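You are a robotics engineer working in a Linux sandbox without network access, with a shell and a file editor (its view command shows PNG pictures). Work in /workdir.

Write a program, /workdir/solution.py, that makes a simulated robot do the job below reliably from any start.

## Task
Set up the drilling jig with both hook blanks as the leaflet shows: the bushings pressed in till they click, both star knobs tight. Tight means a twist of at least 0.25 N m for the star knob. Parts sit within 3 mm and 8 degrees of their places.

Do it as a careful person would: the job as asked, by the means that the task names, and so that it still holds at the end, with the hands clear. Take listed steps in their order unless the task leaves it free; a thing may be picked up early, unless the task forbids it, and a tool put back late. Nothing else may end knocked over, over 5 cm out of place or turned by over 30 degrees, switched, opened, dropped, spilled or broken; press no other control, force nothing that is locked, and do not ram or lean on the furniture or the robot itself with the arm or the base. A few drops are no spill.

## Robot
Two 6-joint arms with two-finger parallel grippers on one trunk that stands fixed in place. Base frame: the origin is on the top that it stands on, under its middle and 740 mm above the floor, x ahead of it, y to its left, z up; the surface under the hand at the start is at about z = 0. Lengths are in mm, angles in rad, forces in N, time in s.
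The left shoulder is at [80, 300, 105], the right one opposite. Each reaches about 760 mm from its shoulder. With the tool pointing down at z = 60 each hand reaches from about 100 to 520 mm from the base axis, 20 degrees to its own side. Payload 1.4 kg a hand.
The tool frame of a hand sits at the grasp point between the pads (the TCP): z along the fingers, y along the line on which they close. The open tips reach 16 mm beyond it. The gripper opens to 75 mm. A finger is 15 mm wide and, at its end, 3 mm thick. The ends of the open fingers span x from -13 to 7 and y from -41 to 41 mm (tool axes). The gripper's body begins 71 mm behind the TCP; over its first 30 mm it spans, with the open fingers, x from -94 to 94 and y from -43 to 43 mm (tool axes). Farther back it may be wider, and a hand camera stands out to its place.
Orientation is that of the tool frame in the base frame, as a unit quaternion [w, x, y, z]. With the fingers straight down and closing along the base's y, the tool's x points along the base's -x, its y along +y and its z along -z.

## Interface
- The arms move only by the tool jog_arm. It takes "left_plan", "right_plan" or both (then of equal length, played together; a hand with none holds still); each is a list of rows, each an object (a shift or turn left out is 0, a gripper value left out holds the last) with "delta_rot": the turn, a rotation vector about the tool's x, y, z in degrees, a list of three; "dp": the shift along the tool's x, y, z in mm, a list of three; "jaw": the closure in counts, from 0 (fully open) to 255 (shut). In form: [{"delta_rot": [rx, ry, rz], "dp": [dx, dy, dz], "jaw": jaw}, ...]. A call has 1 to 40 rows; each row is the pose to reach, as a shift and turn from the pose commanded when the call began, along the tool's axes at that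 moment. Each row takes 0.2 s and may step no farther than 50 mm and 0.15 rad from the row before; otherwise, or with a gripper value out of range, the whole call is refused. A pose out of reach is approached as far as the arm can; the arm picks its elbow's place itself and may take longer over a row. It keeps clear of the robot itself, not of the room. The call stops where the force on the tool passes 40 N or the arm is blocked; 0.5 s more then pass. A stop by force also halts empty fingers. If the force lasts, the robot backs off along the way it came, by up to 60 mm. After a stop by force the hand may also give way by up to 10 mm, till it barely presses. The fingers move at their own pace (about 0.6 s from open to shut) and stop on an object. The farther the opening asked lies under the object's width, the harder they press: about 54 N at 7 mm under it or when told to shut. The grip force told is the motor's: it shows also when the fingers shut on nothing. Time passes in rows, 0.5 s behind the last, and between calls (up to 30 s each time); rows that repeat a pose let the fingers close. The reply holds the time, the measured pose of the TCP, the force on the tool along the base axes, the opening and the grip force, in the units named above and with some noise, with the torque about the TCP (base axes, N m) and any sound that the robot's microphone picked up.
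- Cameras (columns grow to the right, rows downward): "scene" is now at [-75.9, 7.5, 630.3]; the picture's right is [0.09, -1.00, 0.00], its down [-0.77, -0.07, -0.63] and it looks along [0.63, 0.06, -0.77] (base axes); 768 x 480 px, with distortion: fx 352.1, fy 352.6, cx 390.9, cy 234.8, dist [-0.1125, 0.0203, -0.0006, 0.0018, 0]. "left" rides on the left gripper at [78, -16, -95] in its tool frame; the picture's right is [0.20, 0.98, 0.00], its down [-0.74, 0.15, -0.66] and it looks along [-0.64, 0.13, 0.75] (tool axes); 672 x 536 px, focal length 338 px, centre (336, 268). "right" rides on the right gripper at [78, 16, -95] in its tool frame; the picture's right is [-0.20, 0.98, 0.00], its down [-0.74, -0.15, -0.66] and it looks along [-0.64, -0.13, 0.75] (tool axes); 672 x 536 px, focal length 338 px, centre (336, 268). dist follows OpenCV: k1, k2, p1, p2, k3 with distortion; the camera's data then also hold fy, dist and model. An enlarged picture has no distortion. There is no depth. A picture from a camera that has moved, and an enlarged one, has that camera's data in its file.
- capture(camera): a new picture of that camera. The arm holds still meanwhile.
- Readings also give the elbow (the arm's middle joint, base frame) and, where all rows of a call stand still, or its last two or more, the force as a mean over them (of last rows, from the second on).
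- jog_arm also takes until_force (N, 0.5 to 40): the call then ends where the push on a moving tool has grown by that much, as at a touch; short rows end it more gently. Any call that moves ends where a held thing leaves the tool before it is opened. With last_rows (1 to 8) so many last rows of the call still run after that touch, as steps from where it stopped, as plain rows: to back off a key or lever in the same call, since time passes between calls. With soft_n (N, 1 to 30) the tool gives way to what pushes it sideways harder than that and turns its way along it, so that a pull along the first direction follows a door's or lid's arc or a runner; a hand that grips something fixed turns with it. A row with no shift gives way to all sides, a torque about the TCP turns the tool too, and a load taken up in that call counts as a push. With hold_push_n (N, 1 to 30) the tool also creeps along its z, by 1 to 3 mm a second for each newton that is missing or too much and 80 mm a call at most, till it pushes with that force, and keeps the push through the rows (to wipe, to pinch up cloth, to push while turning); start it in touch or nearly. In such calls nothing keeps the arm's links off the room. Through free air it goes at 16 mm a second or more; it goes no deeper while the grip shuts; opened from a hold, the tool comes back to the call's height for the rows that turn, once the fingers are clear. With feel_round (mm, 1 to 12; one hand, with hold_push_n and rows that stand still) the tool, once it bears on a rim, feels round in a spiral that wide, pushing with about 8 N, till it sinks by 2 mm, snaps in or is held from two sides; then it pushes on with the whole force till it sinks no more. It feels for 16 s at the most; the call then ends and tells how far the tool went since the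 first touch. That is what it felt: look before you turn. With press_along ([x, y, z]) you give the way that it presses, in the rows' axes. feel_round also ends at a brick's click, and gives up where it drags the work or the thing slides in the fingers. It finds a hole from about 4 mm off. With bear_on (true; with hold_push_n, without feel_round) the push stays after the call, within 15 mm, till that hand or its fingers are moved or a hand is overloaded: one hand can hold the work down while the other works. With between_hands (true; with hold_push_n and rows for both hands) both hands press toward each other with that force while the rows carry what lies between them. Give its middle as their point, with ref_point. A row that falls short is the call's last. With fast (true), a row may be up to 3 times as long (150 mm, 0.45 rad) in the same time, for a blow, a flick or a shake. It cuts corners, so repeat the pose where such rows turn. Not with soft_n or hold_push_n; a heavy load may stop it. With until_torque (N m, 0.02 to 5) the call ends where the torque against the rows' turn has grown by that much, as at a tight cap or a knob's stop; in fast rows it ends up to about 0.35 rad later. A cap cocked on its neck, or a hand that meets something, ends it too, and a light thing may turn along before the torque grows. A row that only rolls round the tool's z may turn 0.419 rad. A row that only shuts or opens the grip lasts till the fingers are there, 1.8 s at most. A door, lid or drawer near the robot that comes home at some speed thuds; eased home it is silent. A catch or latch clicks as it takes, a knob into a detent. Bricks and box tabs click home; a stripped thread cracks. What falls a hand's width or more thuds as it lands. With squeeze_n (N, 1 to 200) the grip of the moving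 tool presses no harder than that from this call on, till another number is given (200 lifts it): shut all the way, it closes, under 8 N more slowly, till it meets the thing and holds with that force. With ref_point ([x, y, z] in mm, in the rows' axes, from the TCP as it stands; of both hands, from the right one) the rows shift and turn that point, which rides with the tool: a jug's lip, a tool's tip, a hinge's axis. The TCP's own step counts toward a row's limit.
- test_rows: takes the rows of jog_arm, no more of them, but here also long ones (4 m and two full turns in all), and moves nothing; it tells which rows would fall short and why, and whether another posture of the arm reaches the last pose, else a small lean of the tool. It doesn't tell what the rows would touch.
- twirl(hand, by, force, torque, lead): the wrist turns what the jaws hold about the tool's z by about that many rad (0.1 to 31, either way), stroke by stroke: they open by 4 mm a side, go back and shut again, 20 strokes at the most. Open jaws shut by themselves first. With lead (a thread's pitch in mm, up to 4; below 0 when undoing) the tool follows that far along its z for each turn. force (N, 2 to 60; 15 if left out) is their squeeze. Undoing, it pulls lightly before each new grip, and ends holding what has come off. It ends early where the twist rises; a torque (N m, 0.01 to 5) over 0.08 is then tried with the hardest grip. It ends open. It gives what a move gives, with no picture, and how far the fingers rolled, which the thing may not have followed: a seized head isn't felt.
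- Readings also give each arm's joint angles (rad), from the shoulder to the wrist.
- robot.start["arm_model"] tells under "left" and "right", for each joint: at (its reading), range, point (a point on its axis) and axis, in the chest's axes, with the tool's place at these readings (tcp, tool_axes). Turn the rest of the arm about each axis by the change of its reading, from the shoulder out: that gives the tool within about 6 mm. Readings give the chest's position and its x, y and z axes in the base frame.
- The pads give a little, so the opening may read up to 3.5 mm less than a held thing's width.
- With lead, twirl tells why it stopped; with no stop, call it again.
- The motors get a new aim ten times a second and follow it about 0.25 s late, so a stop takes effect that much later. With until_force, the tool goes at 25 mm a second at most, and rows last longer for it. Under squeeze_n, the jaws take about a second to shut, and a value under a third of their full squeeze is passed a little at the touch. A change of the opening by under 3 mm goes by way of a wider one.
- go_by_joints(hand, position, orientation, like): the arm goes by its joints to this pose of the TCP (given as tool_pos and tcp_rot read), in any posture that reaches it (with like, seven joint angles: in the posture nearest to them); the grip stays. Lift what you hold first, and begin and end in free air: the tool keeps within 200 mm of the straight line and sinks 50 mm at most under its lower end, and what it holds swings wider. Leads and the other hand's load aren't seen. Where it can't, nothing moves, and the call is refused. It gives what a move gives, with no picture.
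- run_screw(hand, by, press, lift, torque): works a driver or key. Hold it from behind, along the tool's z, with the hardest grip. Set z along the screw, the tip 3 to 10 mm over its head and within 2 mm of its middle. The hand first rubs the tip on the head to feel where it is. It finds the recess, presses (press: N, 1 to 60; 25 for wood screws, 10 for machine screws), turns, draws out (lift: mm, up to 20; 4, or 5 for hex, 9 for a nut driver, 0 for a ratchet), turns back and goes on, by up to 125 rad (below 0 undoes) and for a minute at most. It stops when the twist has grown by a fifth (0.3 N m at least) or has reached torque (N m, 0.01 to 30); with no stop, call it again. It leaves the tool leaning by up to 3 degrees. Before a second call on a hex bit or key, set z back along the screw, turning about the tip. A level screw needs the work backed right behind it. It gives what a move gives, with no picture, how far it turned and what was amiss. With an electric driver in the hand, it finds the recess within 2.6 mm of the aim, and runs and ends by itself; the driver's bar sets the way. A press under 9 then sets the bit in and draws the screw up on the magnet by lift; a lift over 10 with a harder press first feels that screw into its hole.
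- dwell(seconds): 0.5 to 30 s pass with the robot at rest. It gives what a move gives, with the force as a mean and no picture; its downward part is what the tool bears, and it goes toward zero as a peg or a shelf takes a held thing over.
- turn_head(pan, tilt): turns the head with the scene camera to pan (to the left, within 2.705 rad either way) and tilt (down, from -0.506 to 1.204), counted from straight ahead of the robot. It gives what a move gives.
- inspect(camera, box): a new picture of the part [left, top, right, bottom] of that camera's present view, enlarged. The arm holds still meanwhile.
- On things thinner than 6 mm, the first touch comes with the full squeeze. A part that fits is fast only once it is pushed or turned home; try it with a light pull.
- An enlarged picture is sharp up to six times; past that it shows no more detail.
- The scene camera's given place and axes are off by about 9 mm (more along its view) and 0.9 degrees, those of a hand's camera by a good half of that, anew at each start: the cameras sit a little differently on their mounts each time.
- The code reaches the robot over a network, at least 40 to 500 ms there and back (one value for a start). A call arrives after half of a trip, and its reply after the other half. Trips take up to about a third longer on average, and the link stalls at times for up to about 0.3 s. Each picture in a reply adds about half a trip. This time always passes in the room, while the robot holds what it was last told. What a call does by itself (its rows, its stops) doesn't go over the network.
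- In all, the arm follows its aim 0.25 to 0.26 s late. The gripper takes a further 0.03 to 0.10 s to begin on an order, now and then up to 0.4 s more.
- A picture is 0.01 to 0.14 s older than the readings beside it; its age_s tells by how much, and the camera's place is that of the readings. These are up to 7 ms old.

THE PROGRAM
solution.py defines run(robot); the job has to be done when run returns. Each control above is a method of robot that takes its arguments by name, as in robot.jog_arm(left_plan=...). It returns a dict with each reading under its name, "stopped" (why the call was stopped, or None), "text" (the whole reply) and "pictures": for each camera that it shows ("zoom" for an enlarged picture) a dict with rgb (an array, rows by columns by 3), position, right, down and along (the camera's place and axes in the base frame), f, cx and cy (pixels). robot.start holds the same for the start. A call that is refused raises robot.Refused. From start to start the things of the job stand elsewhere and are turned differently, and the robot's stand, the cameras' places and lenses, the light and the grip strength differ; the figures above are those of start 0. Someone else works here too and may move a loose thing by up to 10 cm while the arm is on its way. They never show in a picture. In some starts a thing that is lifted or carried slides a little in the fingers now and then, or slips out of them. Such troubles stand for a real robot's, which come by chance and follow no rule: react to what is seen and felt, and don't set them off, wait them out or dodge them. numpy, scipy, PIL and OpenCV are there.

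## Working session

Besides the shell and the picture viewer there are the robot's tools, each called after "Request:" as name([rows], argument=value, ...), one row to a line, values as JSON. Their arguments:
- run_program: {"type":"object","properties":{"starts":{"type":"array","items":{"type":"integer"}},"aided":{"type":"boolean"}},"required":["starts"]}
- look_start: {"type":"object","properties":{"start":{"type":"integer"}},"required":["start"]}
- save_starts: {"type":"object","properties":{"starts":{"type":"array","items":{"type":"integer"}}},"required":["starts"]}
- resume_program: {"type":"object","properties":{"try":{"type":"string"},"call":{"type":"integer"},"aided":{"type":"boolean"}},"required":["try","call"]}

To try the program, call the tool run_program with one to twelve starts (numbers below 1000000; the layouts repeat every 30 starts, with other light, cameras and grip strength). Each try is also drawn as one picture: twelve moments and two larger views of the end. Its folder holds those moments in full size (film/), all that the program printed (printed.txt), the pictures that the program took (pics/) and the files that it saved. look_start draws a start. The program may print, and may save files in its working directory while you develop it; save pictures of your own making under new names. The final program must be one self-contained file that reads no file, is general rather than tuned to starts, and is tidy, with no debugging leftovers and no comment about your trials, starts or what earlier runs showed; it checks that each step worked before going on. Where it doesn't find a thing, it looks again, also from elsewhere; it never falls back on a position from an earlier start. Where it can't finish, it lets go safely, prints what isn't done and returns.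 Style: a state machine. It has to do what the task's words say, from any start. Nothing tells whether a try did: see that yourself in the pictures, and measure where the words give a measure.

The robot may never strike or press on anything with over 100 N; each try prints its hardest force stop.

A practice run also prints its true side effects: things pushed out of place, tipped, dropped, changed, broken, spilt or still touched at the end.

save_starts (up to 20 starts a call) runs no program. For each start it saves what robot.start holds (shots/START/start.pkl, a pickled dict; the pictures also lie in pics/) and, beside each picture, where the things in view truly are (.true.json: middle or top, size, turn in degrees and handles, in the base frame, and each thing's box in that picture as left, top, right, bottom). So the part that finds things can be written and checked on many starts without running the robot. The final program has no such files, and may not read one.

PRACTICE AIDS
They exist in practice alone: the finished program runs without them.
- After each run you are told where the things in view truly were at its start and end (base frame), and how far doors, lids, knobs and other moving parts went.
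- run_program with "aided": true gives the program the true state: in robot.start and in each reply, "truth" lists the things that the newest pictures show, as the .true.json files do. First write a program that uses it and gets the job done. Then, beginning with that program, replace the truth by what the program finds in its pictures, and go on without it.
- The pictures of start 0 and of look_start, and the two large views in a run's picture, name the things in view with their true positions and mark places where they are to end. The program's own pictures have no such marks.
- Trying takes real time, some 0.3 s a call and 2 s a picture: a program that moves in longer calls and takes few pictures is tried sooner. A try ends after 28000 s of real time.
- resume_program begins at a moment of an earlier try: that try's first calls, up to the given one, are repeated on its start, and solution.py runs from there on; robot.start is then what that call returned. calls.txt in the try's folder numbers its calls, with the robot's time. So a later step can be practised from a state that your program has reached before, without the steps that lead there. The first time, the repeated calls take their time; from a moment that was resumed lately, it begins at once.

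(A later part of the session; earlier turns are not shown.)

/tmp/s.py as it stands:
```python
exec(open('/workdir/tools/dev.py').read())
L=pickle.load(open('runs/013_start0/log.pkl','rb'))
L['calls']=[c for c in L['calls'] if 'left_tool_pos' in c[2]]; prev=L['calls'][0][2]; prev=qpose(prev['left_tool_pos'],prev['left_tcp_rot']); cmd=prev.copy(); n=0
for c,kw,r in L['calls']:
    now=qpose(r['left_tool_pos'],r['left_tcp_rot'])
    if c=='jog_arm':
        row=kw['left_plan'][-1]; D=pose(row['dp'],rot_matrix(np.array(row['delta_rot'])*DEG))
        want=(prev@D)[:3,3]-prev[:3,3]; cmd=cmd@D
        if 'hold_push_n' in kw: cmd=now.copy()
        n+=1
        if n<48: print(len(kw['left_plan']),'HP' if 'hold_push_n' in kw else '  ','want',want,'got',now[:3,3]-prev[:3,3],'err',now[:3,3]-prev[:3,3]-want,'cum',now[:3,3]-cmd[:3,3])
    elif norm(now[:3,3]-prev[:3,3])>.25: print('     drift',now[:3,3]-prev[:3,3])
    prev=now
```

Request:
resume_program(try="010_start0", call=154, aided=false)

```text
start 0: the program ran to its end; ended at 260 s after 4 calls; force stops 0; side effects: none; picture: runs/014_start0/film.png
truly, at the start (base frame, mm): red nest plate middle [308.0, 248.0, 23.0], turned 0.0 degrees; guide bar middle [308.0, -132.0, 24.0], turned 0.0 degrees; hook blank middle [148.0, 134.0, 16.0], turned -14.0 degrees; hook blank middle [379.0, 426.0, 10.0], turned -16.0 degrees; drill bushing middle [318.0, -278.0, 20.0], turned 8.0 degrees; star knob middle [158.0, -303.0, 13.0], turned 145.0 degrees; drill bushing middle [415.0, 9.0, 20.0], turned -135.0 degrees; star knob middle [426.0, -50.0, 24.0], turned -115.0 degrees; jig base middle [323.0, 48.0, 41.0], turned -90.0 degrees; jig build board middle [308.0, 48.0, 11.0], turned -90.0 degrees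; drilling jig leaflet middle [577.0, 6.0, 133.0], turned -88.0 degrees
truly, at the end (base frame, mm): red nest plate middle [326.0, 47.0, 33.0], turned -90.0 degrees; guide bar middle [317.0, 49.0, 63.0], turned 90.0 degrees; hook blank middle [330.0, 7.0, 47.0], turned -89.0 degrees; hook blank middle [330.0, 87.0, 46.0], turned -89.0 degrees; star knob middle [158.0, -303.0, 13.0], turned 145.0 degrees; drill bushing middle [415.0, 9.0, 20.0], turned -135.0 degrees; star knob middle [426.0, -50.0, 24.0], turned -115.0 degrees; jig base middle [323.0, 48.0, 41.0], turned -90.0 degrees; jig build board middle [308.0, 48.0, 11.0], turned -90.0 degrees; drilling jig leaflet middle [577.0, 6.0, 133.0], turned -88.0 degrees
INSERT: the drill bushing is not in the fingers
```

```bash
cd /workdir; grep "^ R" runs/014_start0/trace.txt | sort -s -k2,2; sed -n 1,14p runs/014_start0/trace.txt | cut -c1-220
```

```text
    #1 t256.1 jog_a r n2  tool [ 10.3  -46.94  95.39] F [2.0, 4.1, 0.2] Tz -0.05 w 0.0 37.0  
    #2 t259.2 jog_a r n12  tool [ 10.29 -43.38  91.51] F [0.4, -0.8, 0.5] Tz 0.0 w 0.0 36.9  
      fit0 004_right.png board sup 0.63 n1082 [ 0.57 -1.21 -1.78] [ 0.08  0.51 -0.05] 0.1s
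      fit1 004_right.png guide bar 0 sup 0.16 n262 [-0.35 -1.52  0.15] [-0.03  0.01 -0.33] 0.0s
      fit2 005_zoom.png drill bushing 1 sup 0.07 n81 [-0.14  0.16 -0.06] [ 0.02 -0.02 -0.05] 0.1s
INSERT: the drill bushing is not in the fingers
== [0] call 4 t259 RECOVER left bushing 
left errors [10.89 -3.62  0.69] [-0.01 -0.99 -1.02  0.72  0.16  0.45  0.5   0.67] mount [ 76.09 -15.8  -86.43]
right errors [23.21 -3.39 -0.61] [-0.69 -0.38  0.56  0.17 -0.31  1.63 -0.18 -0.73] mount [  81.33   18.83 -104.01]
```

```bash
cd /workdir; sed -i "s/if n<48:/if n>=48:/" /tmp/s.py; python /tmp/s.py | grep -A3 "^24 HP" | cut -c1-150
```

```text
24 HP want [-1.44 -1.06 -2.26] got [-2.8 -3.1 -5.2] err [-1.36 -2.04 -2.94] cum [0. 0. 0.]
4 HP want [ 0.  0. -0.] got [0.  0.1 0.2] err [0.  0.1 0.2] cum [0. 0. 0.]
2    want [0.06 0.06 6.84] got [ 0.  -0.6  4.4] err [-0.06 -0.66 -2.44] cum [-0.06 -0.66 -2.44]
2    want [4.06 3.95 5.19] got [4.  3.5 5.1] err [-0.06 -0.45 -0.09] cum [-0.11 -1.13 -2.54]
--
24 HP want [-0.75  0.77 -1.06] got [ -0.2  -1.4 -11.5] err [  0.55  -2.17 -10.44] cum [0. 0. 0.]
4 HP want [-0.  0.  0.] got [-0.2  0.1 -0.1] err [-0.2  0.1 -0.1] cum [0. 0. 0.]
3    want [ 0.12  0.12 13.79] got [ 0.2  0.  11. ] err [ 0.08 -0.12 -2.79] cum [ 0.08 -0.12 -2.79]
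2    want [2.5  2.22 5.56] got [2.7 3.3 7.2] err [0.2  1.08 1.64] cum [ 0.29  0.93 -1.14]
--
24 HP want [ 0.27 -0.36 -0.5 ] got [-0.4 -2.  -3.4] err [-0.67 -1.64 -2.9 ] cum [0. 0. 0.]
4 HP want [-0.  0.  0.] got [0.2 0.3 0.3] err [0.2 0.3 0.3] cum [0. 0. 0.]
2    want [0.06 0.07 7.02] got [ 0.2 -0.1  4.9] err [ 0.14 -0.17 -2.12] cum [ 0.14 -0.17 -2.12]
2    want [2.12 0.83 4.65] got [1.4 0.9 4.3] err [-0.72  0.07 -0.35] cum [-0.58 -0.09 -2.47]
```

```bash
cd /workdir
grep -n "first stroke" -B8 -A14 runs/011_start0/printed.txt | cut -c1-260; grep -n "RECOVER\|Traceback" runs/011_start0/printed.txt; grep "^[0-9]* \[" runs/011_start0/printed.txt | cut -c1-150; grep -n "snap" runs/010_start*/printed.txt | cut -c1-330
```

```text
8-      fit4 005_left.png base sup 0.90 n277 [-0.15  0.06  0.18] [0.06 0.14 0.02] 0.1s
9-      fit5 006_zoom.png star knob 1 sup 0.83 n117 [ 0.05 -0.01 -0.05] [0.02 0.03 0.02] 0.1s
10-   aim [0.17 0.33 0.41] [-0.06 -0.27 -0.31]
11-    #6 t369.1 jog_a l n2 {'hold_push_n': 10, 'feel_round': 3, 'press_along': [0.3920818376799107, -0.004366275368487457, 0.9199199792378416]} tool [  6.57 101.9   90.84] F [-4.7, -0.9, 7.7] Tz 0.01 w 37.4 54.2  the left tool went since the first touch: [0.4
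12-      fit6 008_left.png board sup 0.79 n909 [ 1.88  2.21 -1.6 ] [0.13 0.31 0.06] 0.1s
13-      fit7 009_zoom.png star knob 1 sup 0.82 n121 [ 0.23  0.04 -0.55] [-0.19  4.44  0.41] 0.1s
14-   in [0.06 0.91 8.94] [-0.92 -0.17  8.32]
15-[([319.0, 146.0, 78.0], -110.0, {'tilt': 0, 'foot_top_z': [65.0, 90.0]})]
16:first stroke 1.69
17-    #9 t373.2 jog_a l n13 {'until_torque': 0.4} tool [  9.3  103.65  91.73] F [4.7, 2.4, 17.0] Tz 0.03 w 37.4 54.2  
18-      fit8 011_left.png board sup 0.63 n826 [-2.95  2.72  0.42] [-0.39  0.78 -0.21] 0.1s
19-      fit9 012_zoom.png star knob 1 sup 0.80 n118 [ 0.08  0.03 -0.15] [-0.2  -0.35  0.06] 0.1s
20-[([319.0, 146.0, 78.0], 154.0, {'tilt': 0, 'foot_top_z': [65.0, 90.0]})] [ 9.65 98.03 78.03]
21-    #12 t376.0 jog_a l n1  tool [ 12.95 100.73  92.81] F [0.2, 0.0, -0.6] Tz 0.02 w 53.3 0.1  
22-    #13 t377.4 jog_a l n3  tool [  9.26 102.99 110.21] F [-2.9, 1.8, -0.5] Tz -0.03 w 53.3 0.0  
23-    #14 t378.5 jog_a l n2  tool [  8.1  103.67 133.64] F [2.1, -0.9, 0.5] Tz -0.01 w 53.3 0.2  
24-      fit10 016_left.png board sup 0.74 n909 [1.93 0.88 1.09] [-0.55 -0.46  0.73] 0.1s
25-[([319.0, 146.0, 78.0], 154.0, {'tilt': 0, 'foot_top_z': [65.0, 90.0]})]
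26-lean -0.0 150.0
27-lean -0.0 240.0
28-lean -0.0 82.5
29-lean -7.0 150.0
30-lean -7.0 240.0
0 [([318.0, 147.0, 77.0], -88.0, {'tilt': 1, 'foot_top_z': [65.0, 90.0]})]
1 [([317.0, 145.0, 77.0], 33.0, {'tilt': 0, 'foot_top_z': [64.0, 89.0]})]
2 [([317.0, 146.0, 76.0], 153.0, {'tilt': 0, 'foot_top_z': [63.0, 88.0]})]
3 [([317.0, 145.0, 75.0], -87.0, {'tilt': 0, 'foot_top_z': [62.0, 87.0]})]
4 [([317.0, 146.0, 75.0], 32.0, {'tilt': 0, 'foot_top_z': [62.0, 88.0]})]
5 [([317.0, 145.0, 74.0], 152.0, {'tilt': 0, 'foot_top_z': [61.0, 86.0]})]
6 [([317.0, 146.0, 72.0], -89.0, {'tilt': 0, 'foot_top_z': [59.0, 85.0]})]
7 [([317.0, 146.0, 71.0], 30.0, {'tilt': 0, 'foot_top_z': [59.0, 84.0]})]
8 [([317.0, 145.0, 71.0], 150.0, {'tilt': 1, 'foot_top_z': [58.0, 83.0]})]
9 [([318.0, 146.0, 70.0], -18.0, {'tilt': 1, 'foot_top_z': [57.0, 83.0]})]
4 [([319.0, 146.0, 70.0], -21.0, {'tilt': 1, 'foot_top_z': [57.0, 83.0]})]
4 [([319.0, 146.0, 70.0], -20.0, {'tilt': 0, 'foot_top_z': [57.0, 82.0]})]
runs/010_start0/printed.txt:286:    #182 t294.2 jog_a r n2 {'hold_push_n': 25, 'feel_round': 3, 'press_along': [-0.12800176502566948, 0.0019906604039973807, 0.9917719422435117]} tool [  9.37 -45.35  76.77] F [-0.5, 2.9, 7.4] Tz -0.02 w 16.6 54.2 stopped in row 2 (right hand): it sank and bears again, or is held from two sides; t
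runs/010_start0/printed.txt:319:    #204 t322.7 jog_a r n2 {'hold_push_n': 25, 'feel_round': 3, 'press_along': [-0.1375136195070384, -0.00012393370251232688, 0.9904998682940399]} tool [10.65 39.47 76.96] F [0.0, 2.6, 6.6] Tz 0.01 w 16.9 54.3 stopped in row 2 (right hand): it sank and bears again, or is held from two sides; the c
runs/010_start8/printed.txt:269:    #175 t245.1 jog_a r n2 {'hold_push_n': 25, 'feel_round': 3, 'press_along': [-0.38354576576388555, -0.015480202674471848, 0.9233921208726832]} tool [ 9.11 42.98 79.54] F [-3.3, -3.9, 1.7] Tz 0.03 w 16.5 58.8 stopped in row 2 (right hand): it sank and bears again, or is held from two sides; the 
```

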